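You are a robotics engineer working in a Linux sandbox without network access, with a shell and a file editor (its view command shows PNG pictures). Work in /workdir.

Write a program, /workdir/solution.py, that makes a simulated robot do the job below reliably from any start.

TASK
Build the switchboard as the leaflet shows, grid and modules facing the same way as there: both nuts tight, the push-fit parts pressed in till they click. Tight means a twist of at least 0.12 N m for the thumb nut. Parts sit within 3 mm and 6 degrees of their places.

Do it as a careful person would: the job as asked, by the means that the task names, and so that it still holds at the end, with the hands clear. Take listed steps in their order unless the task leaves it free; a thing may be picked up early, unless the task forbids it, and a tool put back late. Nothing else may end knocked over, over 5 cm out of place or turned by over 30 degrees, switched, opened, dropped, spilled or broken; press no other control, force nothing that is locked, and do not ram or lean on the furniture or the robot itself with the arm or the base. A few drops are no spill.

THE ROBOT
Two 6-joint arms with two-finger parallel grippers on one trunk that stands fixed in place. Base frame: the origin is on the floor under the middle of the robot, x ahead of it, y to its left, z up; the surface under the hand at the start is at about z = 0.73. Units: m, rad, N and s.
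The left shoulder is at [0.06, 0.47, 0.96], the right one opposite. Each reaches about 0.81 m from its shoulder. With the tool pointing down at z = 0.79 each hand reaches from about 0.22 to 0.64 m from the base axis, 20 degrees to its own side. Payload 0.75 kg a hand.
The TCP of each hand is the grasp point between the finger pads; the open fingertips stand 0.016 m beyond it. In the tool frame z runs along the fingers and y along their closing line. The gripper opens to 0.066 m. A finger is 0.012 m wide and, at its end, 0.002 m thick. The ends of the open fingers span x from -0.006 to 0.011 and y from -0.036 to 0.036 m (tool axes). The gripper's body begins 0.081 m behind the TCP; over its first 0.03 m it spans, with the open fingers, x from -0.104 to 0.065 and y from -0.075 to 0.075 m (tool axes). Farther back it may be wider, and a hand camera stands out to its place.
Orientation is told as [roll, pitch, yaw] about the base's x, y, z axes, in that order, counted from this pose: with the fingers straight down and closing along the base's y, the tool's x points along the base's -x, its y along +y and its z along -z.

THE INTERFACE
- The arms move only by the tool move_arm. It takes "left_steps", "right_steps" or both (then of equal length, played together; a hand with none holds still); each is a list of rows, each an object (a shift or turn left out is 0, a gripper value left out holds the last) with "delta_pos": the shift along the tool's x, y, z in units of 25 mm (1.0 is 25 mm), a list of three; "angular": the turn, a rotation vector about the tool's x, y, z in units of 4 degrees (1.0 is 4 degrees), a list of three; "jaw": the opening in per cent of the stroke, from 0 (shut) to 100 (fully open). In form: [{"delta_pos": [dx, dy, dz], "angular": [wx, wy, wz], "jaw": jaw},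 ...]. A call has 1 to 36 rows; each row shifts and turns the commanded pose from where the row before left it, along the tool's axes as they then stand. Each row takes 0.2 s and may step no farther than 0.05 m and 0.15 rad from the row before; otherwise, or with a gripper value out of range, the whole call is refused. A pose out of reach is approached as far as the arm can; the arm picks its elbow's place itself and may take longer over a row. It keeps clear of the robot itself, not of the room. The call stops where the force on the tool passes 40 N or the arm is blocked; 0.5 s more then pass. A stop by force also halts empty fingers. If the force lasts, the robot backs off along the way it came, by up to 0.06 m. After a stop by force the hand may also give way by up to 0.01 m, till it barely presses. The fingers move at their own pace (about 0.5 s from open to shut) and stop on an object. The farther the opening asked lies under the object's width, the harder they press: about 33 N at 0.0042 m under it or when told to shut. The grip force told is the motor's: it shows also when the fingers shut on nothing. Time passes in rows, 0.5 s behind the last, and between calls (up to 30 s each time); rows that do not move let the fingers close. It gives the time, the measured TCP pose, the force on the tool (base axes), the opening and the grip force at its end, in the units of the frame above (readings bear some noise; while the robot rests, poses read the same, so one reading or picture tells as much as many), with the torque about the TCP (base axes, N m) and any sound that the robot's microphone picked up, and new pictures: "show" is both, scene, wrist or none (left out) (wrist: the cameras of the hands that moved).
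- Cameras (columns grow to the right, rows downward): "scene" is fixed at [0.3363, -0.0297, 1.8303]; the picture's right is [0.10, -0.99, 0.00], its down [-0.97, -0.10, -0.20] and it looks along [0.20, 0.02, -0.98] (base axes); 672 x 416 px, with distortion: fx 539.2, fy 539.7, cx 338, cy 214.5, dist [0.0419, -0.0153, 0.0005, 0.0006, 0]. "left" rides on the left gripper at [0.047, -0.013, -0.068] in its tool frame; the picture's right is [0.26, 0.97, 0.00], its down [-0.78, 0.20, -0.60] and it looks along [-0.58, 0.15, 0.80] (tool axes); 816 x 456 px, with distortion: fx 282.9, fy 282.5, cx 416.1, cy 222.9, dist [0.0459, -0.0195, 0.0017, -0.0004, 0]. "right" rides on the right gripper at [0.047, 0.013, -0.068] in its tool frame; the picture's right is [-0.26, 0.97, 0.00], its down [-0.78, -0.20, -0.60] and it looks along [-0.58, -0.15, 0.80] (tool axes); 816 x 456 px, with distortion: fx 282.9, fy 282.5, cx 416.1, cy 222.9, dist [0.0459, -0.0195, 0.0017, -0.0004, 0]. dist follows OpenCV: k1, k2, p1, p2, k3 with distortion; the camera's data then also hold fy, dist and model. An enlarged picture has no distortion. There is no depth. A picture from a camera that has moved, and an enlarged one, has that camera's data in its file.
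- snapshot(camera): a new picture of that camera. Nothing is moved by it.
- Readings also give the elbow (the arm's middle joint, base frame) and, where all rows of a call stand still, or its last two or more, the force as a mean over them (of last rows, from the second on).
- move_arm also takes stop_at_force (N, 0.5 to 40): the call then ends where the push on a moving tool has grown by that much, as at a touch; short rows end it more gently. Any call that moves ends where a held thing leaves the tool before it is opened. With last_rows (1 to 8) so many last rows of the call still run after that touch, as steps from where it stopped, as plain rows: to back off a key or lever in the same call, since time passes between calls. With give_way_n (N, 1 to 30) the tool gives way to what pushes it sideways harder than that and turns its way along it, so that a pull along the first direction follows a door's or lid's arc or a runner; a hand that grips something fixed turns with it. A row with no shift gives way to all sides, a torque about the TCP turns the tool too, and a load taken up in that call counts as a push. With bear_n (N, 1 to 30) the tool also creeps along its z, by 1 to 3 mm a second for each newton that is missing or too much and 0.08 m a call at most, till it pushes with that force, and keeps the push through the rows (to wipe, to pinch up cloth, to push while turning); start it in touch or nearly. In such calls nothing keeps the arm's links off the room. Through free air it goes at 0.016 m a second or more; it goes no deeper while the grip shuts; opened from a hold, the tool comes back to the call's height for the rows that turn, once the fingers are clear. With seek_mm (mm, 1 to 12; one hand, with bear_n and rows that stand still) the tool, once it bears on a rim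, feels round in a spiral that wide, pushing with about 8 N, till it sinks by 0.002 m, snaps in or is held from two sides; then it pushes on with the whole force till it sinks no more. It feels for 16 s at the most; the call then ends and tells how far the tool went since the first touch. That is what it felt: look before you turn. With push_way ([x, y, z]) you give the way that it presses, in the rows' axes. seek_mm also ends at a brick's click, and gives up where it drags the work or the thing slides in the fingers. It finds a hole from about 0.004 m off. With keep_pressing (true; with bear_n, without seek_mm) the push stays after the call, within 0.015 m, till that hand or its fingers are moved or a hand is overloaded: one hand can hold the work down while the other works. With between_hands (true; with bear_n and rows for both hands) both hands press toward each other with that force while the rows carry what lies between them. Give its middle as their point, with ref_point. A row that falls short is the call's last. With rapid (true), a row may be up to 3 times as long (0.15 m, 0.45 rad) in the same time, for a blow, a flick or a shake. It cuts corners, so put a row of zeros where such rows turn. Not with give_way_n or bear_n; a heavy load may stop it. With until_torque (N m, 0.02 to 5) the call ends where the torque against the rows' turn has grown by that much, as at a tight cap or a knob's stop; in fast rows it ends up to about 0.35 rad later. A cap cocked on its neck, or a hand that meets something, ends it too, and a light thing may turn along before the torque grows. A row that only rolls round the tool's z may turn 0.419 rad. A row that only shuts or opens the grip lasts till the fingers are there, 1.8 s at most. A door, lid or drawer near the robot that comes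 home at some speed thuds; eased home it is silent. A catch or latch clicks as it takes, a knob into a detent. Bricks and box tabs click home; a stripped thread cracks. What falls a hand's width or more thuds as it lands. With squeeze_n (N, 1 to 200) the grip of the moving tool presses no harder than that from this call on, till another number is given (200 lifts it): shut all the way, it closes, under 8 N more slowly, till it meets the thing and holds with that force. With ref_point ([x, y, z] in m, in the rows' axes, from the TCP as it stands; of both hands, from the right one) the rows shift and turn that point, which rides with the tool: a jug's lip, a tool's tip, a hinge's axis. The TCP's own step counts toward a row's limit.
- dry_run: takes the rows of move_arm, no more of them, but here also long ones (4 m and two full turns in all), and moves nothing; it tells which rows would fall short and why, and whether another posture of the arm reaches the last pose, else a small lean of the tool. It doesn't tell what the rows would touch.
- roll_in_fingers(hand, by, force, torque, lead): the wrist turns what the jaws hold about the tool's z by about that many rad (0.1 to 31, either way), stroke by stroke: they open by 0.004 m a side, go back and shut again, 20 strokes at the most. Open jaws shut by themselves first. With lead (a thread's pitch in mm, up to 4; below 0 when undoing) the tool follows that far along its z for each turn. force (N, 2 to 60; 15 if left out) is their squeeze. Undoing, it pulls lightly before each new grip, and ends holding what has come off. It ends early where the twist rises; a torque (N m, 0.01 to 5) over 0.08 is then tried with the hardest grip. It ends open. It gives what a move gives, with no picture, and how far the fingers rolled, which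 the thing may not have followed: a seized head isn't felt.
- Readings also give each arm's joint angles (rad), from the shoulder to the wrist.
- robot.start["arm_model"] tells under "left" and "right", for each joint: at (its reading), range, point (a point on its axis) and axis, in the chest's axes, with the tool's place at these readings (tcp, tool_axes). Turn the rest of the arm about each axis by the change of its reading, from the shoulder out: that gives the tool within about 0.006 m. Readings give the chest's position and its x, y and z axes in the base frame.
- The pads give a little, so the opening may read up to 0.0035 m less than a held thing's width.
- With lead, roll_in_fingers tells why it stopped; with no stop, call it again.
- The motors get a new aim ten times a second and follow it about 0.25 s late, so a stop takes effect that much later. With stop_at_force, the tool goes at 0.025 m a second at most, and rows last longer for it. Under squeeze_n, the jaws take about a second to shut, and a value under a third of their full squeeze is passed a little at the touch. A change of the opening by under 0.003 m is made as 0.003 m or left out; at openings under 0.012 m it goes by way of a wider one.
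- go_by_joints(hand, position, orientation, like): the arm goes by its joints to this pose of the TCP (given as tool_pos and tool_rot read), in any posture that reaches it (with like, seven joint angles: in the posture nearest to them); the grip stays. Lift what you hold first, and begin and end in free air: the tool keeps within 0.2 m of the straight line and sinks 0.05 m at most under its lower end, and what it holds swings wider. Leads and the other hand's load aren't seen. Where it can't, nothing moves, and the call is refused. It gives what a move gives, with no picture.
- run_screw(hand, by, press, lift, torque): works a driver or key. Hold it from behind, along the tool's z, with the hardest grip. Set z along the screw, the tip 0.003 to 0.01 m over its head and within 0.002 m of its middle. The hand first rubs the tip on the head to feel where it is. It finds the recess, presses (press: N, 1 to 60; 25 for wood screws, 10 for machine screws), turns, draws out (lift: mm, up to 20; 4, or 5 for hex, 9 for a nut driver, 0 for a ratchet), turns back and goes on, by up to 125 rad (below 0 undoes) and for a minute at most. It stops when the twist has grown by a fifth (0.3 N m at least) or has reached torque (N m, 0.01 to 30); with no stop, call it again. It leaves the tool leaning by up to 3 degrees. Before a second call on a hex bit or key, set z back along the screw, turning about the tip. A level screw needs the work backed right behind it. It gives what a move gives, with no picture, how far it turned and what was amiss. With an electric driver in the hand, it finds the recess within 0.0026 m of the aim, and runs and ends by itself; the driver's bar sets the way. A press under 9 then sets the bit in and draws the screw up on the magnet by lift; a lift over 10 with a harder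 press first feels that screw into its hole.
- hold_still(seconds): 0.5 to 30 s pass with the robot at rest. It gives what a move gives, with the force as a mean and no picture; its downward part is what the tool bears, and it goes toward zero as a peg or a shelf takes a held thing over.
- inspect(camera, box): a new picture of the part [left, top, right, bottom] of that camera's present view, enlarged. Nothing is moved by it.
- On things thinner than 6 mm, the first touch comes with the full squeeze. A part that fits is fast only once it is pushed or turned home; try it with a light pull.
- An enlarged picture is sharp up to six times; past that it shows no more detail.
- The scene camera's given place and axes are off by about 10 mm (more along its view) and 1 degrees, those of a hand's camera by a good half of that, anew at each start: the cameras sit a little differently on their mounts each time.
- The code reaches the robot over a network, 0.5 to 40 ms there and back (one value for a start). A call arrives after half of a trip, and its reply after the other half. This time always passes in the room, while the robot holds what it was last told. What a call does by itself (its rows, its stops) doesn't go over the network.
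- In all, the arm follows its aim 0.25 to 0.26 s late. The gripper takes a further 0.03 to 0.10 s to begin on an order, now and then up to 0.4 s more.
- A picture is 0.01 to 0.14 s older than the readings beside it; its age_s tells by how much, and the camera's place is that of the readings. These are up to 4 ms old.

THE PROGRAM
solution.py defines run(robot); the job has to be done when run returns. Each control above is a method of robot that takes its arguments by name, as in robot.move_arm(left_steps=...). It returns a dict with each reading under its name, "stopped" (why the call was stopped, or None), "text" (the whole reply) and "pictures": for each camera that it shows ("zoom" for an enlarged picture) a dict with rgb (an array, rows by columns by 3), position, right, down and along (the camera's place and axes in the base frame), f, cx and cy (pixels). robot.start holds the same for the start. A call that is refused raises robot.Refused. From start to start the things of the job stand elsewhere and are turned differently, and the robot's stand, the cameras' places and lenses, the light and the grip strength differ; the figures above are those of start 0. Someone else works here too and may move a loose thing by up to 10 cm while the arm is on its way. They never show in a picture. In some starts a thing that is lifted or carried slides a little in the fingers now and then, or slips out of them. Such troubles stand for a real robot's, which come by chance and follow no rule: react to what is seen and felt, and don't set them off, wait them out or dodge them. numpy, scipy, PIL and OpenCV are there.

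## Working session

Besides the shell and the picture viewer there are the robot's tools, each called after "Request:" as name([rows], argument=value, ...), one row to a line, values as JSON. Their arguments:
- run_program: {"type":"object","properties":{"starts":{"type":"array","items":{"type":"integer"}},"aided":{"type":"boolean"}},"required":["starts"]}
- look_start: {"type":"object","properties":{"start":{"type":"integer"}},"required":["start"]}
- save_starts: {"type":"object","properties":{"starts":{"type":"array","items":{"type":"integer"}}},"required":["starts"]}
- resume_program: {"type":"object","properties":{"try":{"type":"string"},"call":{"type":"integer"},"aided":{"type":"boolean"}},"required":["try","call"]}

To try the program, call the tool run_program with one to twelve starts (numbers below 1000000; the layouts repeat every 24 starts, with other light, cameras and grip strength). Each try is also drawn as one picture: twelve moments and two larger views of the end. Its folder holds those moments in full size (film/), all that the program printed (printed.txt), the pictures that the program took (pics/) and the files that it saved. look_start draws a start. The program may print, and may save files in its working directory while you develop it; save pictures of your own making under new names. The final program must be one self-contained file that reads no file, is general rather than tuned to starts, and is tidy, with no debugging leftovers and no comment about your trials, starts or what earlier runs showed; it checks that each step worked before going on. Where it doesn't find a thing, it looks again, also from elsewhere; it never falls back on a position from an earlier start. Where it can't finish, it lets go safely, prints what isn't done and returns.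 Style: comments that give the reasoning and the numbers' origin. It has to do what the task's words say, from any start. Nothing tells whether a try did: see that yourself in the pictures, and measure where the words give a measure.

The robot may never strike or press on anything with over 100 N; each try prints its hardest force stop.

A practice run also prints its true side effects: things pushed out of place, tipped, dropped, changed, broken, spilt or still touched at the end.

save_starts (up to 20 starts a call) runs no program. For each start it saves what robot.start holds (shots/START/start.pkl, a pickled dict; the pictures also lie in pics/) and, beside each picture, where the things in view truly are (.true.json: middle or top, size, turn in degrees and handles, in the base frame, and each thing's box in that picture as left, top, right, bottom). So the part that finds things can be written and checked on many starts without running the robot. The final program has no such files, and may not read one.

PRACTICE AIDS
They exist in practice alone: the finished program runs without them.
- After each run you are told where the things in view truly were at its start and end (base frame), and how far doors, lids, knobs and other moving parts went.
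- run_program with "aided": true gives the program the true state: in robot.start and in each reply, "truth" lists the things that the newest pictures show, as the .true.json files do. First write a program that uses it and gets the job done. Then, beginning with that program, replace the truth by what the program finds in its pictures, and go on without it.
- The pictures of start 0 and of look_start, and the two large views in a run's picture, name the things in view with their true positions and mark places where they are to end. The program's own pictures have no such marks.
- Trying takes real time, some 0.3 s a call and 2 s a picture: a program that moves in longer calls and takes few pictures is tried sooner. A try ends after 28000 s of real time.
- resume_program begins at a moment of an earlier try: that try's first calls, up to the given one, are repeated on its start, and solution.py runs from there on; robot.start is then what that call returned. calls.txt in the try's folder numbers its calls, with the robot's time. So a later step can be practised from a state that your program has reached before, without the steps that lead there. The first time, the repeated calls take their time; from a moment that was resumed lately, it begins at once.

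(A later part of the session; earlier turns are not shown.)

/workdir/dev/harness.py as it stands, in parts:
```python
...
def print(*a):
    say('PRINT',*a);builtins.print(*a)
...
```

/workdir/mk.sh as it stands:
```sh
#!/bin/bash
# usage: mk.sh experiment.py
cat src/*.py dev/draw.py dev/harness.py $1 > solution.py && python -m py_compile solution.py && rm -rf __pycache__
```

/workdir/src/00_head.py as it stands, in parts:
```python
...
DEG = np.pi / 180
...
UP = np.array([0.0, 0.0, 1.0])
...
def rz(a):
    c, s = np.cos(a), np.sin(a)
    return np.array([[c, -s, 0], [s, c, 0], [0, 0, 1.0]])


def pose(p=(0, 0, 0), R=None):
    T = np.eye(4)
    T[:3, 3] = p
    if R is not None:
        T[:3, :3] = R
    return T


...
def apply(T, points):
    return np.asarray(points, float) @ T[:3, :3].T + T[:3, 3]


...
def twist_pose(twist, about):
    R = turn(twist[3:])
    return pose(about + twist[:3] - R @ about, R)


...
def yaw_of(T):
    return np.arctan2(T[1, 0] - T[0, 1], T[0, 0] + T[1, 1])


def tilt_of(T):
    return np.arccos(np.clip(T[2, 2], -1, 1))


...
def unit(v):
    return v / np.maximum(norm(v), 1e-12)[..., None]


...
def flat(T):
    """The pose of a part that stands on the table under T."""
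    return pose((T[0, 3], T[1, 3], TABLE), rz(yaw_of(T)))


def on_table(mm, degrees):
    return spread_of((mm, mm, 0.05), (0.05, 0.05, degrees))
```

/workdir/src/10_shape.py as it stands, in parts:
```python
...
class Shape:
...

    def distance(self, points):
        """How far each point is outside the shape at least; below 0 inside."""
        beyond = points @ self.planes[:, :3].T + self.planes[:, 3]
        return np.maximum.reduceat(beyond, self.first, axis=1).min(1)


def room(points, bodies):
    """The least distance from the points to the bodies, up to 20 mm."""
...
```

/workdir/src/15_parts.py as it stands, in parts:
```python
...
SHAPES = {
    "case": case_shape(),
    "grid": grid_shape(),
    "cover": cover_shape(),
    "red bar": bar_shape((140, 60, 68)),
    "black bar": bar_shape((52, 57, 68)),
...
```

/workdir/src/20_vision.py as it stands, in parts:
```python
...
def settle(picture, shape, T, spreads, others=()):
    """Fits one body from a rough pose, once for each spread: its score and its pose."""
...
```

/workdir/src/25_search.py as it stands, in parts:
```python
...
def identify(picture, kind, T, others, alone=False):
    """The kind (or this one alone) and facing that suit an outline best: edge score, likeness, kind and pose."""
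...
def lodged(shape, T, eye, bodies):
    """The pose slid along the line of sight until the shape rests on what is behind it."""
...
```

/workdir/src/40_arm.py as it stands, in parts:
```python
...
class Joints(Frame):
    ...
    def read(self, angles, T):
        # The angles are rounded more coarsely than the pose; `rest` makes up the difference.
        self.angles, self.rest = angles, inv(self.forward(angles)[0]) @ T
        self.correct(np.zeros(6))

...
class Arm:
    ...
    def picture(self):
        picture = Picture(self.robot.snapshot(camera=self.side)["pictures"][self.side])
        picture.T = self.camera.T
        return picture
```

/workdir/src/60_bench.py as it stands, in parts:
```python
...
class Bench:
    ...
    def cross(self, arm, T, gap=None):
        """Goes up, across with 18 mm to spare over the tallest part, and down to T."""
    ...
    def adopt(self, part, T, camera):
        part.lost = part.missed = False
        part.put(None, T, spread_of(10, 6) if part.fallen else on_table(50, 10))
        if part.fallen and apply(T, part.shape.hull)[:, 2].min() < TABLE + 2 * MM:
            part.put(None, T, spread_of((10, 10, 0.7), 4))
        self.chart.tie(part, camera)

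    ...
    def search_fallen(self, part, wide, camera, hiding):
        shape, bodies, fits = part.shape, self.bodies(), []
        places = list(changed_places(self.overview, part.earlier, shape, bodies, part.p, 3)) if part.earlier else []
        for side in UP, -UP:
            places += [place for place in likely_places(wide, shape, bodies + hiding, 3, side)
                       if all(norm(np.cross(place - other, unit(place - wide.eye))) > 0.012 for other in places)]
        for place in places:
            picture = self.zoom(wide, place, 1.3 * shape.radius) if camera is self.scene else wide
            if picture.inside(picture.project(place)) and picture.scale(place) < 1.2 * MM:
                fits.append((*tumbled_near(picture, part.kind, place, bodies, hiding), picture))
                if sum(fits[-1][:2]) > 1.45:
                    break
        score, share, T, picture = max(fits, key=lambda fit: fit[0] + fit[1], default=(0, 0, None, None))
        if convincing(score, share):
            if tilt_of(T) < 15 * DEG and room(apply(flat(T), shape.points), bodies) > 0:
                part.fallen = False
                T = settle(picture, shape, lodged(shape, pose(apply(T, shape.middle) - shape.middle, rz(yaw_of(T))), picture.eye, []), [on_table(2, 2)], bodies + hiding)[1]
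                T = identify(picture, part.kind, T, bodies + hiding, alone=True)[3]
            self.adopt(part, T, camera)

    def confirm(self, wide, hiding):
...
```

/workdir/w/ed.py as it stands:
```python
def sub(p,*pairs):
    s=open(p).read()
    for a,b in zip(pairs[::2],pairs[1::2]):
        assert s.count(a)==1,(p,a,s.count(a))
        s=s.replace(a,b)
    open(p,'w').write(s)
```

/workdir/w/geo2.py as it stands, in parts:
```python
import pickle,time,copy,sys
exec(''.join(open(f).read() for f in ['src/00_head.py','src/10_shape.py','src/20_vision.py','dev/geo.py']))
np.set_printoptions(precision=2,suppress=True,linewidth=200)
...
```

```bash
cd /workdir && cat dev/harness.py dev/full.py w/drop.py w/ed.py; cat w/t1.py; ls w runs
```

```text
# ---------------------------------------------------------------- development harness
import pickle, io, os, re, sys, time, builtins, traceback
np.set_printoptions(precision=2,suppress=True,linewidth=220)
class DEV:
    f=None;calls=0;t=0;job=None;truth=[];log=[];npic=0;loud=True
def say(*a):
    if DEV.f is None: DEV.f=open('out.txt','w')
    builtins.print('%4d %6.1f'%(DEV.calls,DEV.t),*a,file=DEV.f,flush=True)
def print(*a):
    say('PRINT',*a);builtins.print(*a)
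class Proxy:
    def __init__(s,robot): s.r=robot;s.start=robot.start;s.Refused=robot.Refused
    def __getattr__(s,name):
        def call(**kw):
            DEV.calls+=1
            o=getattr(s.r,name)(**kw)
            DEV.t=o.get('t',DEV.t)
            if o.get('truth') and o.get('pictures'): DEV.truth=o['truth']
            if name not in('snapshot','inspect'):
                extra=[l for l in o['text'].split('\n') if l.strip() and not re.match(r'(left|right)(_| joints allow)|chest|head pan|t:|stops so far',l)]
                if o['stopped'] or name not in('move_arm','go_by_joints','hold_still') or extra or name=='move_arm' and len(kw)>1 or any('sound' in l or 'heard' in l for l in extra): say('   ',name,{k:v for k,v in kw.items() if 'steps' not in k and k not in('position','orientation','like')},'|',o['stopped'],'|',' / '.join(extra)[:400])
            return o
        return call
class Pk(pickle.Pickler):
    def persistent_id(s,o):
        if isinstance(o,Proxy): return 'robot'
        if isinstance(o,Picture): return 'none'
        if isinstance(o,type) and globals().get(o.__name__) is o and o.__module__==Pk.__module__: return 'c:'+o.__name__
        if isinstance(o,Shape): return 's:'+next((k for k,v in SHAPES.items() if v is o),'')
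def checkpoint(tag):
    say('=====',tag)
    with open('cp_%d.pkl'%DEV.calls,'wb') as f: Pk(f).dump(DEV.job)
def restore(path,robot):
    class U(pickle.Unpickler):
        def persistent_load(s,i): return robot if i=='robot' else None if i=='none' else globals()[i[2:]] if i[0]=='c' else SHAPES.get(i[2:])
    DEV.job=U(open(path,'rb')).load();DEV.calls=int(re.findall(r'cp_(\d+)',path)[0])
    for a in DEV.job.arms: a.tool.shape=finger_shape(round(a.gap,4))
    return DEV.job
def wrap_method(cls,name,after=None,before=None):
    f=getattr(cls,name)
    def g(self,*a,**k):
        b=before(self,*a,**k) if before else None
        r=f(self,*a,**k)
        if after: after(self,r,b,*a,**k)
        return r
    setattr(cls,name,g)
def _sent(arm,r,b,rows,*a,**k):
    tip=apply(arm.tool.T,TIP)
    if DEV.loud: say('  ',arm.side[0],'%2d'%len(rows),'tip',np.round((tip-[0,0,TABLE])*1e3,1),'err',np.round(twist_of(arm.tool.T@inv(arm.goal),tip)*U6,1),'F',arm.force,'Tz',arm.torque[2],'gap %.1f'%(arm.gap*1e3),'dq',np.round((arm.angles-arm.aim)*1e3).astype(int),'way',np.round(arm.way,1),'trim',np.round(arm.trim*1e3).astype(int))
    DEV.log.append(dict(call=DEV.calls,h=arm.side,command=arm.command,reading=arm.reading,aim=arm.aim,way=arm.way,trim=arm.trim.copy(),true=arm.angles,n=len(rows),F=arm.force))
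wrap_method(Arm,'send',_sent)
def _learnt(chart,scores,T0,picture,camera,frames,hiding=()):
    say('   look',np.round(twist_of(camera.T@inv(T0),apply(T0,[0,0,.09]))*U6,1),' '.join('%s:%d'%(getattr(f,'kind','fingers')[:3],v*100) for f,v in scores.items()),*['HELD %s'%np.round(np.r_[f.local[:3,3],Rotation.from_matrix(DOWN@f.local[:3,:3]).as_euler('zyx')[::-1]]*U6,1) for f in frames if f.parent is camera.parent and f.parent is not None])
    cv2.imwrite('v%04d.jpg'%DEV.calls,picture.rgb.astype(np.uint8)[:,:,::-1],[cv2.IMWRITE_JPEG_QUALITY,96])
    DEV.log.append(dict(call=DEV.calls,pic={k:v for k,v in picture.__dict__.items() if k not in('rgb','blurs')},parts=[(getattr(f,'kind',None),f.T,scores.get(f)) for f in frames],tool=None if camera.parent is None else camera.parent.T,gap=next((a.gap for a in DEV.job.arms if a.camera is camera),None),truth=DEV.truth))
wrap_method(Chart,'learn',_learnt,lambda chart,picture,camera,*a:camera.T)
def truth(kind=None):
    DEV.job.robot.snapshot(camera='scene')
    for t in DEV.truth:
        if kind and any(k in t['name'] for k in kind.split()): say('   TRUTH',t['name'],t['centre'],t.get('yaw'),t.get('tilt'),t.get('foot_top_z'))
def told(kind):
    for t in DEV.truth:
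        if any(k in t['name'] for k in kind.split()): say('   TRUTH',t['name'],t['centre'],t.get('yaw'),t.get('tilt'),t.get('foot_top_z'))
def _announce(name):
    def before(self,*a,**k):
        d=lambda x: '%s@(%d,%d)'%(x.kind,*(x.p[:2]*1e3)) if isinstance(x,Part) else x.side if isinstance(x,Arm) else '%s c%.1f lean%d w%d'%(x.arm.side,x.cost,round(180-tilt_of(x.grasp.T)/DEG),x.grasp.width*1e3) if isinstance(x,Hold) else str(np.round(x[:3,3]*1e3)) if isinstance(x,np.ndarray) and x.shape==(4,4) else ''
        say('##',name,*map(d,a))
    return before
for _n in 'pick set_down pull_in survey calibrate insert press tighten free_hands examine'.split(): wrap_method(Builder,_n,None,_announce(_n))
wrap_method(Hands,'search',lambda s,r,b,*a:say('## search',b,'still lost',[p.kind for p in s.parts if p.lost]),lambda s,*a:[p.kind for p in s.parts if p.lost])
_tn=tumbled_near
def tumbled_near(picture,kind,place,bodies,hiding):
    t0=time.process_time();r=_tn(picture,kind,place,bodies,hiding);DEV.npic+=1
    tr=[t for t in DEV.truth if short(t['name'])==kind and norm((t['centre']-place)[:2])<.05]
    say('   tumbled',DEV.npic,kind,np.round(place*1e3),'%d %d'%(r[0]*100,r[1]*100),*([np.round(apply(r[2],SHAPES[kind].middle)*1e3),'tilt %d'%(tilt_of(r[2])/DEG)] if r[2] is not None else []),'TRUE',[(t['centre'],t.get('tilt')) for t in tr],'%.0fs'%(time.process_time()-t0))
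    d={k:v for k,v in picture.__dict__.items() if k!='blurs'};d['rgb']=d['rgb'].astype(np.uint8)
    name=lambda sh:next((k for k,v in SHAPES.items() if v is sh),'block' if sh is HAND_BLOCK else next((a.gap for a in DEV.job.arms if a.tool.shape is sh),None))
    pickle.dump(dict(pic=d,kind=kind,place=place,bodies=[(name(s),T) for s,T in bodies],hiding=[(name(s),T) for s,T in hiding],truth=tr,result=r),open('tn_%04d_%d.pkl'%(DEV.calls,DEV.npic),'wb'))
    return r
def rel(J,part,seat):
    D=inv(J.case.T@seat)@part.T;say('   REL',np.round(np.r_[D[:3,3],turn_of(D)]*U6,1))
def _rel(J,r,b,arm,part,*a):
    try: D=inv(J.home_of(part))@part.T
    except (StopIteration,TypeError): return
    if norm(D[:2,3])<.01: say('   REL',part.kind,np.round(np.r_[D[:3,3],Rotation.from_matrix(D[:3,:3]).as_euler('zyx')[::-1]]*U6,1))
wrap_method(Builder,'regard',_rel);wrap_method(Builder,'expect',_rel)
def _adv(J):
    if DEV.truth: truth();audit(J)
    checkpoint('advance %d %s'%(len(STEPS)-len(J.to_do),J.to_do[0][0]))
wrap_method(Builder,'advance',None,_adv)
wrap_method(Builder,'insert',None,lambda J,*a:checkpoint('insert'))
wrap_method(Builder,'withdraw',lambda J,r,b,arm,part,home:[say('   TRUTH',t['name'],t['centre'],t.get('yaw'),t.get('tilt'),t.get('foot_top_z')) for t in DEV.truth if short(t['name'])==part.kind and norm(t['centre']-part.p)<.03])
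def audit(J):
    TR=[(short(t['name']),t) for t in DEV.truth if short(t['name']) in SHAPES];out=[]
    for p in J.known():
        c=[(norm(apply(p.T,p.shape.middle)-t['centre']),t) for k,t in TR if k==p.kind]
        if c:
            e,t=min(c,key=lambda c:c[0]);dy=0 if p.kind in ROUND else wrap(yaw_of(p.T)-t.get('yaw',0)*DEG)/DEG
            if e>.012 or abs(dy)>3: out.append('%s %.0fmm %.0fdeg'%(p.kind,e*1e3,dy))
    say('   AUDIT',out)
def run(robot):
    DEV.truth=robot.start.get('truth',[]);t0=time.time()
    try: main(Proxy(robot))
    except Exception: say(traceback.format_exc());builtins.print(traceback.format_exc()[-600:])
    finally:
        if DEV.job is not None: checkpoint('end')
        pickle.dump(DEV.log,open('log.pkl','wb'));say('real %.0f s, cpu %.0f s'%(time.time()-t0,time.process_time()))
import glob
def main(robot):
    if robot.start.get('t')==0:
        J=DEV.job=Builder(robot);J.prepare()
    else:
        J=restore(open('/workdir/w/resume.txt').read().strip(),robot)
        for a in J.arms:
            p=J.held(a)
            if p:
                try:
                    if J.insert(a,p): J.to_do.pop(0)
                except Setback as e: print('Setback',e);J.free_hands()
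    J.build();print('left to do',len(J.to_do))
def toss(J,part,rng,over=None):
    holds=J.any_holds(part)
    if not holds: return False
    hold=holds[0];arm=hold.arm;J.pick(part,hold)
    tip=apply(arm.goal,TIP)
    if over is not None: tip[:2]=over
    tip[2]=TABLE+(.085 if over is None else .1)
    best=None
    for k in range(200):
        T=tool_at(tip,rng.uniform(-3.14,3.14),rng.choice([-1,1])*rng.uniform(.5,1.1))
        if strain(arm,T)<3 and room(apply(T,hand_points(.06)),J.bodies(part))>.01: best=T;break
    if best is None: best=raised(arm.goal,.04)
    J.travel(arm,best);arm.grip(STROKE);part.mislay();say('## TOSSED',part.kind)
    return True
def recover(J,part):
    setback=None
    for n in range(7):
        try:
            if setback: J.free_hands()
            J.survey();truth(part.kind.split()[0] if part.kind in('knob','regulator','pilot','fuse')+BARS else None)
            if part.fallen: J.examine(part)
            if not part.fallen: audit(J);say('## RECOVERED',part.kind,n);return True
            if part.lost: J.scout()
            if part.lost: break
            checkpoint('right');J.move_aside([part]);setback=None
        except Setback as e: setback=e;say('SETBACK',e)
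    say('## FAILED',part.kind);part.fallen=False
    if setback: J.free_hands()
def main(robot):
    J=DEV.job=Builder(robot);J.prepare();J.survey();J.scout()
    rng=np.random.default_rng(int(abs(robot.start['left_tool_pos'][0]*1e4+robot.start['pictures']['scene']['f']*100)))
    for kind in rng.permutation(['knob','nut',rng.choice(BARS),'outlet','regulator','switch',rng.choice(['pilot','fuse'])]):
        part=next((p for p in J.loose() if p.kind==kind),None)
        try:
            if not part or not toss(J,part,rng): continue
        except Setback as e: say('SETBACK',e);J.free_hands()
        if not recover(J,part) and part.lost: break
        if DEV.t>800: break
def sub(p,*pairs):
    s=open(p).read()
    for a,b in zip(pairs[::2],pairs[1::2]):
        assert s.count(a)==1,(p,a,s.count(a))
        s=s.replace(a,b)
    open(p,'w').write(s)
exec(open('w/show.py').read().split("if __name__")[0])
for run,call,kind,c in ('029_start34',800,'regulator',(.429,-.167,.752)),('029_start34',824,'regulator',(.429,-.167,.752)),('029_start38',133,'outlet',(.414,.096,.752)),('029_start38',157,'outlet',(.414,.096,.752)),('029_start35',1398,'knob',(.425,-.217,.737)),('029_start35',1391,'knob',(.425,-.217,.737)):
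    l=next(l for l in load(run) if 'pic' in l and l['call']==call);pic=getpic(run,l)
    B=[(SHAPES[n],T) for n,T,s in l['parts'] if n and norm(T[:3,3]-c)>.03];F=[(finger_shape(l['gap']),l['tool'])] if l['gap'] is not None else []
    t=time.time();s,sh,T=tumbled_near(pic,kind,np.array(c),B,F)
    print(run,call,pic.inside(pic.project(np.array(c))),s,sh,apply(T,SHAPES[kind].middle)*1e3,tilt_of(T)/DEG,time.time()-t)
runs:
002_start1
004_start5
005_start13
006_start13
006_start16
006_start19
007_start13
008_start3
009_start0
009_start8
010_start0
011_start0
012_start0
013_start0
013_start8
014_start0
015_start0
016_start24
016_start25
016_start26
016_start27
016_start28
016_start29
016_start30
016_start31
017_start28
017_start37
018_start37
019_start28
019_start37
020_start28
021_start28
022_start28
023_start28
024_start0
024_start1
025_start0
026_start28
026_start37
026_start38
026_start39
027_start28
028_start28
028_start37
028_start38
029_start32
029_start33
029_start34
029_start35
029_start38
029_start39

w:
60_job_old.py
F.pkl
P.pkl
a.png
b.png
bak1
bak2
bench.pkl
bench.py
cov.py
ctl.py
ctl2.py
ctl3.py
drop.py
e.py
ed.py
em.py
fing.py
geo1.py
geo2.py
ikb.py
j.py
jump.py
jump2.py
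k.py
kin0.py
kn.py
lag.py
lag2.py
lib.py
loc.pkl
loc.py
m0.png
m1.png
m2.png
m3.png
mont.py
multi.py
plan0.py
rect.py
resume.txt
sc.py
show.py
src_old
stats.py
sv0.py
sv1.py
sv2.py
sv3.py
t1.py
t2.py
tri.py
truth_starts.json
views.pkl
```

```bash
cd /workdir && cat > /tmp/e.py <<'EOF'
exec(open('/workdir/w/ed.py').read())
sub('src/10_shape.py','''    def distance(self, points):
''','''    def toppled(self, T):
        """The pose tipped about its middle onto the nearest face on which the shape can lie by itself."""
        faces = ConvexHull(self.hull - self.middle).equations
        feet = -faces[:, 3:] * faces[:, :3]
        normals = faces[(feet @ faces[:, :3].T + faces[:, 3]).max(1) < 1e-6, :3] @ T[:3, :3].T
        down = normals[normals[:, 2].argmin()]
        tip = unit(np.cross(UP, down)) * np.arccos(min(1.0, -down[2]))
        return twist_pose(np.r_[0, 0, 0, tip], apply(T, self.middle)) @ T

    def distance(self, points):
''')
sub('src/60_bench.py','''            if tilt_of(T) < 15 * DEG and room(apply(flat(T), shape.points), bodies) > 0:
                part.fallen = False
                T = settle(picture, shape, lodged(shape, pose(apply(T, shape.middle) - shape.middle, rz(yaw_of(T))), picture.eye, []), [on_table(2, 2)], bodies + hiding)[1]
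                T = identify(picture, part.kind, T, bodies + hiding, alone=True)[3]
            self.adopt(part, T, camera)
''','''            # A part that touches no other one must lie on one of its faces.
            alone = lodged(shape, shape.toppled(T), picture.eye, [])
            if room(apply(alone, shape.points), bodies) > 0:
                T = settle(picture, shape, alone, [on_table(2, 3), on_table(1, 1)], bodies + hiding)[1]
                part.fallen = tilt_of(T) > 1 * DEG
            if not part.fallen:
                T = identify(picture, part.kind, T, bodies + hiding, alone=True)[3]
            self.adopt(part, T, camera)
''')
EOF
python /tmp/e.py && ./mk.sh w/drop.py && cat w/show.py | head -30 && python - <<'EOF'
import glob
exec(''.join(open(f).read() for f in sorted(glob.glob('src/*.py'))))
for k,s in SHAPES.items():
    faces = ConvexHull(s.hull - s.middle).equations
    feet = -faces[:, 3:] * faces[:, :3]
    n=faces[(feet @ faces[:, :3].T + faces[:, 3]).max(1) < 1e-6, :3]
    print(k,sorted(set(np.round(np.degrees(np.arccos(np.clip(-n[:,2],-1,1)))).astype(int))))
EOF
```

```text
# usage: show.py run call[,call..] [cols] [zoom x0 y0 x1 y1]
exec(open('w/lib.py').read())
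def load(run):
    return pickle.load(open(f'runs/{run}/log.pkl','rb'))
def getpic(run,l):
    pic=Picture.__new__(Picture);pic.__dict__.update(l['pic']);pic.blurs={}
    pic.rgb=cv2.imread(f'runs/{run}/v%04d.jpg'%l['call'])[:,:,::-1].astype(np.float32);return pic
def drawn(run,l,k=1,raw=False):
    pic=getpic(run,l)
    B=[(SHAPES[n],T) for n,T,s in l['parts'] if n];F=[(finger_shape(l['gap']),l['tool'])] if l['gap'] is not None else []
    im=cv2.resize((255*(pic.rgb/255)**.8).astype(np.uint8)[:,:,::-1],None,fx=k,fy=k,interpolation=cv2.INTER_CUBIC)
    if not raw:
        for i,b in enumerate(B): overlay(pic,Edges(pic,*b,B[:i]+B[i+1:]+F),k=k,im=im)
    return im
if __name__=='__main__':
    run=sys.argv[1];L={l['call']:l for l in load(run) if 'pic' in l};cs=sys.argv[2].split(',')
    n=int(sys.argv[3]) if len(sys.argv)>3 else min(2,len(cs))
    k=float(sys.argv[4]) if len(sys.argv)>4 else 1
    ims=[drawn(run,L[int(c.rstrip('r'))],k,c.endswith('r')) for c in cs]
    if len(sys.argv)>5:
        x0,y0,x1,y1=[int(int(v)*k) for v in sys.argv[5:9]];ims=[i[y0:y1,x0:x1] for i in ims]
    ims=[cv2.putText(cv2.resize(i,ims[0].shape[1::-1]),c,(4,16),0,.5,(0,255,255)) for i,c in zip(ims,cs)]
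    cv2.imwrite('w/a.png',tile(ims,n))
case [np.int64(0), np.int64(90), np.int64(169), np.int64(180)]
grid [np.int64(0), np.int64(180)]
cover [np.int64(0), np.int64(90), np.int64(180)]
red bar [np.int64(0), np.int64(90), np.int64(160), np.int64(180)]
black bar [np.int64(0), np.int64(90), np.int64(160), np.int64(180)]
nut [np.int64(0), np.int64(90), np.int64(180)]
knob [np.int64(0), np.int64(90), np.int64(180)]
outlet [np.int64(0), np.int64(90), np.int64(180)]
regulator [np.int64(0), np.int64(90), np.int64(157), np.int64(158), np.int64(164), np.int64(180)]
switch [np.int64(0), np.int64(90), np.int64(173)]
pilot [np.int64(0), np.int64(90), np.int64(157), np.int64(180)]
fuse [np.int64(0), np.int64(90), np.int64(147), np.int64(180)]
```

Request:
run_program(starts=[40,41,42,43,44,45], aided=true)

```text
start 40: the program ran to its end; ended at 263 s after 275 calls; force stops 0; side effects: bd switch3 is still touched; picture: runs/030_start40/film.png
truly, at the start (base frame, m): switchboard case middle [0.601, -0.021, 0.755], turned -92.0 degrees; module grid middle [0.702, 0.229, 0.737], turned -84.0 degrees; red terminal bar middle [0.443, 0.04, 0.738], turned -95.0 degrees; black terminal bar middle [0.476, -0.08, 0.738], turned -71.0 degrees; thumb nut middle [0.462, -0.153, 0.735], turned -92.0 degrees; thumb nut middle [0.433, -0.196, 0.735], turned -112.0 degrees; pilot module middle [0.567, -0.29, 0.746], turned -87.0 degrees; switch module middle [0.548, 0.321, 0.747], turned -81.0 degrees; switch module middle [0.584, 0.255, 0.747], turned -91.0 degrees; fan regulator middle [0.549, -0.184, 0.749], turned -84.0 degrees; fuse module middle [0.493, -0.328, 0.746], turned -95.0 degrees; switch module middle [0.555, 0.204, 0.747], turned -99.0 degrees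; outlet module middle [0.396, 0.178, 0.745], turned -87.0 degrees; outlet module middle [0.466, 0.247, 0.745], turned -76.0 degrees; switch module middle [0.502, 0.122, 0.747], turned -97.0 degrees; regulator knob middle [0.487, -0.283, 0.737], turned -110.0 degrees
truly, at the end (base frame, m): switchboard case middle [0.601, -0.021, 0.755], turned -92.0 degrees; module grid middle [0.702, 0.229, 0.737], turned -84.0 degrees; red terminal bar middle [0.289, -0.198, 0.738], turned 150.0 degrees; black terminal bar middle [0.476, -0.08, 0.738], turned -71.0 degrees; thumb nut middle [0.462, -0.153, 0.735], turned -92.0 degrees; thumb nut middle [0.433, -0.196, 0.735], turned -112.0 degrees; pilot module middle [0.567, -0.29, 0.746], turned -87.0 degrees; switch module middle [0.548, 0.321, 0.747], turned -81.0 degrees; switch module middle [0.584, 0.255, 0.747], turned -91.0 degrees; fan regulator middle [0.549, -0.184, 0.749], turned -84.0 degrees; fuse module middle [0.493, -0.328, 0.746], turned -95.0 degrees; switch module middle [0.555, 0.204, 0.747], turned -99.0 degrees; outlet module middle [0.396, 0.178, 0.745], turned -87.0 degrees; outlet module middle [0.466, 0.247, 0.745], turned -76.0 degrees; switch module middle [0.291, 0.239, 0.78], turned 60.0 degrees; regulator knob middle [0.487, -0.283, 0.737], turned -110.0 degrees
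~~~~~~~~~~~~~~~~~~~~~~~^^^^^^^^^^^^^^^^^^^^^^^^^^^^^^^^^^^^^^^^^^^^^^^^^^^^^^^
                                      orientation=turned.tolist(), like=np.insert(order, 2, 0).tolist()))
                                      ^^^^^^^^^^^^^^^^^^^^^^^^^^^^^^^^^^^^^^^^^^^^^^^^^^^^^^^^^^^^^^^^^^
  File "solution.py", line 1898, in call
    o=getattr(s.r,name)(**kw)
           ~~~~~~~~~~~~^^
Refused: it found no way there; nothing moved

start 41: the program ran to its end; ended at 457 s after 462 calls; force stops 0; side effects: none; picture: runs/030_start41/film.png
truly, at the start (base frame, m): switchboard case middle [0.644, -0.015, 0.755], turned -112.0 degrees; module grid middle [0.708, 0.269, 0.737], turned -80.0 degrees; red terminal bar middle [0.458, 0.054, 0.738], turned -95.0 degrees; black terminal bar middle [0.458, -0.026, 0.738], turned -101.0 degrees; thumb nut middle [0.462, -0.129, 0.735], turned -62.0 degrees; thumb nut middle [0.508, -0.218, 0.735], turned -59.0 degrees; pilot module middle [0.561, -0.259, 0.746], turned -92.0 degrees; switch module middle [0.542, 0.314, 0.747], turned -115.0 degrees; switch module middle [0.505, 0.254, 0.747], turned -74.0 degrees; fan regulator middle [0.563, -0.202, 0.749], turned -89.0 degrees; fuse module middle [0.533, -0.342, 0.746], turned -110.0 degrees; switch module middle [0.57, 0.217, 0.747], turned -86.0 degrees; outlet module middle [0.408, 0.275, 0.745], turned -69.0 degrees; outlet module middle [0.477, 0.184, 0.745], turned -51.0 degrees; switch module middle [0.494, 0.121, 0.747], turned -91.0 degrees; regulator knob middle [0.477, -0.297, 0.737], turned -55.0 degrees
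truly, at the end (base frame, m): switchboard case middle [0.644, -0.015, 0.755], turned -112.0 degrees; module grid middle [0.708, 0.269, 0.737], turned -80.0 degrees; red terminal bar middle [0.458, 0.054, 0.738], turned -95.0 degrees; black terminal bar middle [0.458, -0.026, 0.738], turned -101.0 degrees; thumb nut middle [0.462, -0.129, 0.735], turned -62.0 degrees; thumb nut middle [0.555, -0.235, 0.735], turned -1.0 degrees; pilot module middle [0.56, -0.263, 0.746], turned -102.0 degrees; switch module middle [0.542, 0.314, 0.747], turned -115.0 degrees; switch module middle [0.505, 0.254, 0.747], turned -74.0 degrees; fan regulator middle [0.581, -0.22, 0.749], turned -143.0 degrees; fuse module middle [0.388, -0.22, 0.746], turned -59.0 degrees; switch module middle [0.329, 0.216, 0.747], turned -31.0 degrees; outlet module middle [0.422, 0.301, 0.745], turned -123.0 degrees; outlet module middle [0.477, 0.184, 0.745], turned -51.0 degrees; switch module middle [0.494, 0.121, 0.747], turned -91.0 degrees; regulator knob middle [0.477, -0.23, 0.737], turned -7.0 degrees

start 42: the program ran to its end; ended at 1146 s after 631 calls; force stops 3, the hardest at 42 N; side effects: none; picture: runs/030_start42/film.png
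truly, at the start (base frame, m): switchboard case middle [0.633, -0.004, 0.755], turned -94.0 degrees; module grid middle [0.69, 0.259, 0.737], turned -95.0 degrees; red terminal bar middle [0.481, 0.04, 0.738], turned -71.0 degrees; black terminal bar middle [0.525, -0.092, 0.738], turned -92.0 degrees; thumb nut middle [0.566, -0.151, 0.735], turned -99.0 degrees; thumb nut middle [0.429, -0.171, 0.735], turned -75.0 degrees; pilot module middle [0.585, -0.253, 0.746], turned -79.0 degrees; switch module middle [0.548, 0.345, 0.747], turned -94.0 degrees; switch module middle [0.468, 0.271, 0.747], turned -63.0 degrees; fan regulator middle [0.437, -0.058, 0.749], turned -124.0 degrees; fuse module middle [0.496, -0.322, 0.746], turned -117.0 degrees; switch module middle [0.572, 0.21, 0.747], turned -80.0 degrees; outlet module middle [0.371, 0.176, 0.745], turned -75.0 degrees; outlet module middle [0.492, 0.167, 0.745], turned -59.0 degrees; switch module middle [0.5, 0.101, 0.747], turned -97.0 degrees; regulator knob middle [0.505, -0.175, 0.737], turned -116.0 degrees
truly, at the end (base frame, m):

start 43: the program ran to its end; ended at 983 s after 1039 calls; force stops 0; side effects: none; picture: runs/030_start43/film.png
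truly, at the start (base frame, m): switchboard case middle [0.605, -0.004, 0.755], turned -99.0 degrees; module grid middle [0.689, 0.252, 0.737], turned -87.0 degrees; red terminal bar middle [0.443, 0.052, 0.738], turned -87.0 degrees; black terminal bar middle [0.457, -0.036, 0.738], turned -88.0 degrees; thumb nut middle [0.424, -0.11, 0.735], turned -105.0 degrees; thumb nut middle [0.486, -0.111, 0.735], turned -83.0 degrees; pilot module middle [0.587, -0.288, 0.746], turned -105.0 degrees; switch module middle [0.472, 0.264, 0.747], turned -114.0 degrees; switch module middle [0.483, 0.216, 0.747], turned -94.0 degrees; fan regulator middle [0.58, -0.183, 0.749], turned -70.0 degrees; fuse module middle [0.5, -0.333, 0.746], turned -74.0 degrees; switch module middle [0.498, 0.146, 0.747], turned -65.0 degrees; outlet module middle [0.389, 0.215, 0.745], turned -80.0 degrees; outlet module middle [0.391, 0.136, 0.745], turned -112.0 degrees; switch module middle [0.573, 0.14, 0.747], turned -95.0 degrees; regulator knob middle [0.401, -0.238, 0.737], turned -123.0 degrees
truly, at the end (base frame, m): switchboard case middle [0.605, -0.004, 0.755], turned -99.0 degrees; module grid middle [0.689, 0.252, 0.737], turned -87.0 degrees; red terminal bar middle [0.411, 0.381, 0.738], turned 60.0 degrees; black terminal bar middle [0.457, -0.036, 0.738], turned -88.0 degrees; thumb nut middle [0.424, -0.11, 0.735], turned -105.0 degrees; thumb nut middle [0.486, -0.111, 0.735], turned -83.0 degrees; pilot module middle [0.587, -0.288, 0.746], turned -105.0 degrees; switch module middle [0.472, 0.264, 0.747], turned -114.0 degrees; switch module middle [0.483, 0.216, 0.747], turned -94.0 degrees; fan regulator middle [0.58, -0.183, 0.749], turned -70.0 degrees; fuse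 module middle [0.5, -0.333, 0.746], turned -74.0 degrees; switch module middle [0.248, 0.451, 0.741], turned 39.0 degrees; outlet module middle [0.389, 0.215, 0.745], turned -80.0 degrees; outlet module middle [0.292, 0.302, 0.745], turned 89.0 degrees; switch module middle [0.294, 0.183, 0.747], turned 3.0 degrees; regulator knob middle [0.375, -0.217, 0.737], turned -91.0 degrees

start 44: the program ran to its end; ended at 892 s after 537 calls; force stops 0; side effects: none; picture: runs/030_start44/film.png
truly, at the start (base frame, m): switchboard case middle [0.604, 0.009, 0.755], turned -95.0 degrees; module grid middle [0.694, 0.26, 0.737], turned -100.0 degrees; red terminal bar middle [0.453, 0.017, 0.738], turned -58.0 degrees; black terminal bar middle [0.451, -0.086, 0.738], turned -121.0 degrees; thumb nut middle [0.482, -0.149, 0.735], turned -121.0 degrees; thumb nut middle [0.396, -0.144, 0.735], turned -61.0 degrees; pilot module middle [0.568, -0.28, 0.746], turned -97.0 degrees; switch module middle [0.564, 0.33, 0.747], turned -107.0 degrees; switch module middle [0.561, 0.267, 0.747], turned -96.0 degrees; fan regulator middle [0.546, -0.166, 0.749], turned -91.0 degrees; fuse module middle [0.454, -0.318, 0.746], turned -107.0 degrees; switch module middle [0.504, 0.156, 0.747], turned -73.0 degrees; outlet module middle [0.484, 0.309, 0.745], turned -119.0 degrees; outlet module middle [0.362, 0.098, 0.745], turned -79.0 degrees; switch module middle [0.568, 0.173, 0.747], turned -84.0 degrees; regulator knob middle [0.386, -0.201, 0.737], turned -113.0 degrees
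truly, at the end (base frame, m):

start 45: the program ran to its end; ended at 437 s after 382 calls; force stops 0; side effects: none; picture: runs/030_start45/film.png
truly, at the start (base frame, m): switchboard case middle [0.62, -0.022, 0.755], turned -90.0 degrees; module grid middle [0.699, 0.235, 0.737], turned -86.0 degrees; red terminal bar middle [0.462, 0.097, 0.738], turned -106.0 degrees; black terminal bar middle [0.506, -0.074, 0.738], turned -71.0 degrees; thumb nut middle [0.578, -0.168, 0.735], turned -74.0 degrees; thumb nut middle [0.455, -0.186, 0.735], turned -74.0 degrees; pilot module middle [0.558, -0.217, 0.746], turned -117.0 degrees; switch module middle [0.503, 0.205, 0.747], turned -94.0 degrees; switch module middle [0.504, 0.266, 0.747], turned -52.0 degrees; fan regulator middle [0.436, -0.054, 0.749], turned -127.0 degrees; fuse module middle [0.477, -0.317, 0.746], turned -108.0 degrees; switch module middle [0.57, 0.205, 0.747], turned -65.0 degrees; outlet module middle [0.383, 0.168, 0.745], turned -57.0 degrees; outlet module middle [0.359, 0.095, 0.745], turned -101.0 degrees; switch module middle [0.457, 0.031, 0.747], turned -79.0 degrees; regulator knob middle [0.473, -0.225, 0.737], turned -80.0 degrees
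truly, at the end (base frame, m): switchboard case middle [0.62, -0.022, 0.755], turned -90.0 degrees; module grid middle [0.699, 0.235, 0.737], turned -86.0 degrees; red terminal bar middle [0.462, 0.097, 0.738], turned -106.0 degrees; black terminal bar middle [0.363, -0.231, 0.736], turned 29.0 degrees; thumb nut middle [0.578, -0.168, 0.735], turned -74.0 degrees; thumb nut middle [0.455, -0.186, 0.735], turned -74.0 degrees; pilot module middle [0.558, -0.217, 0.746], turned -117.0 degrees; switch module middle [0.503, 0.205, 0.747], turned -94.0 degrees; switch module middle [0.504, 0.266, 0.747], turned -52.0 degrees; fan regulator middle [0.458, -0.136, 0.749], turned -129.0 degrees; fuse module middle [0.477, -0.317, 0.746], turned -108.0 degrees; switch module middle [0.57, 0.205, 0.747], turned -65.0 degrees; outlet module middle [0.383, 0.168, 0.745], turned -57.0 degrees; outlet module middle [0.359, 0.095, 0.745], turned -101.0 degrees; switch module middle [0.457, 0.031, 0.747], turned -79.0 degrees; regulator knob middle [0.473, -0.225, 0.737], turned -80.0 degrees
```

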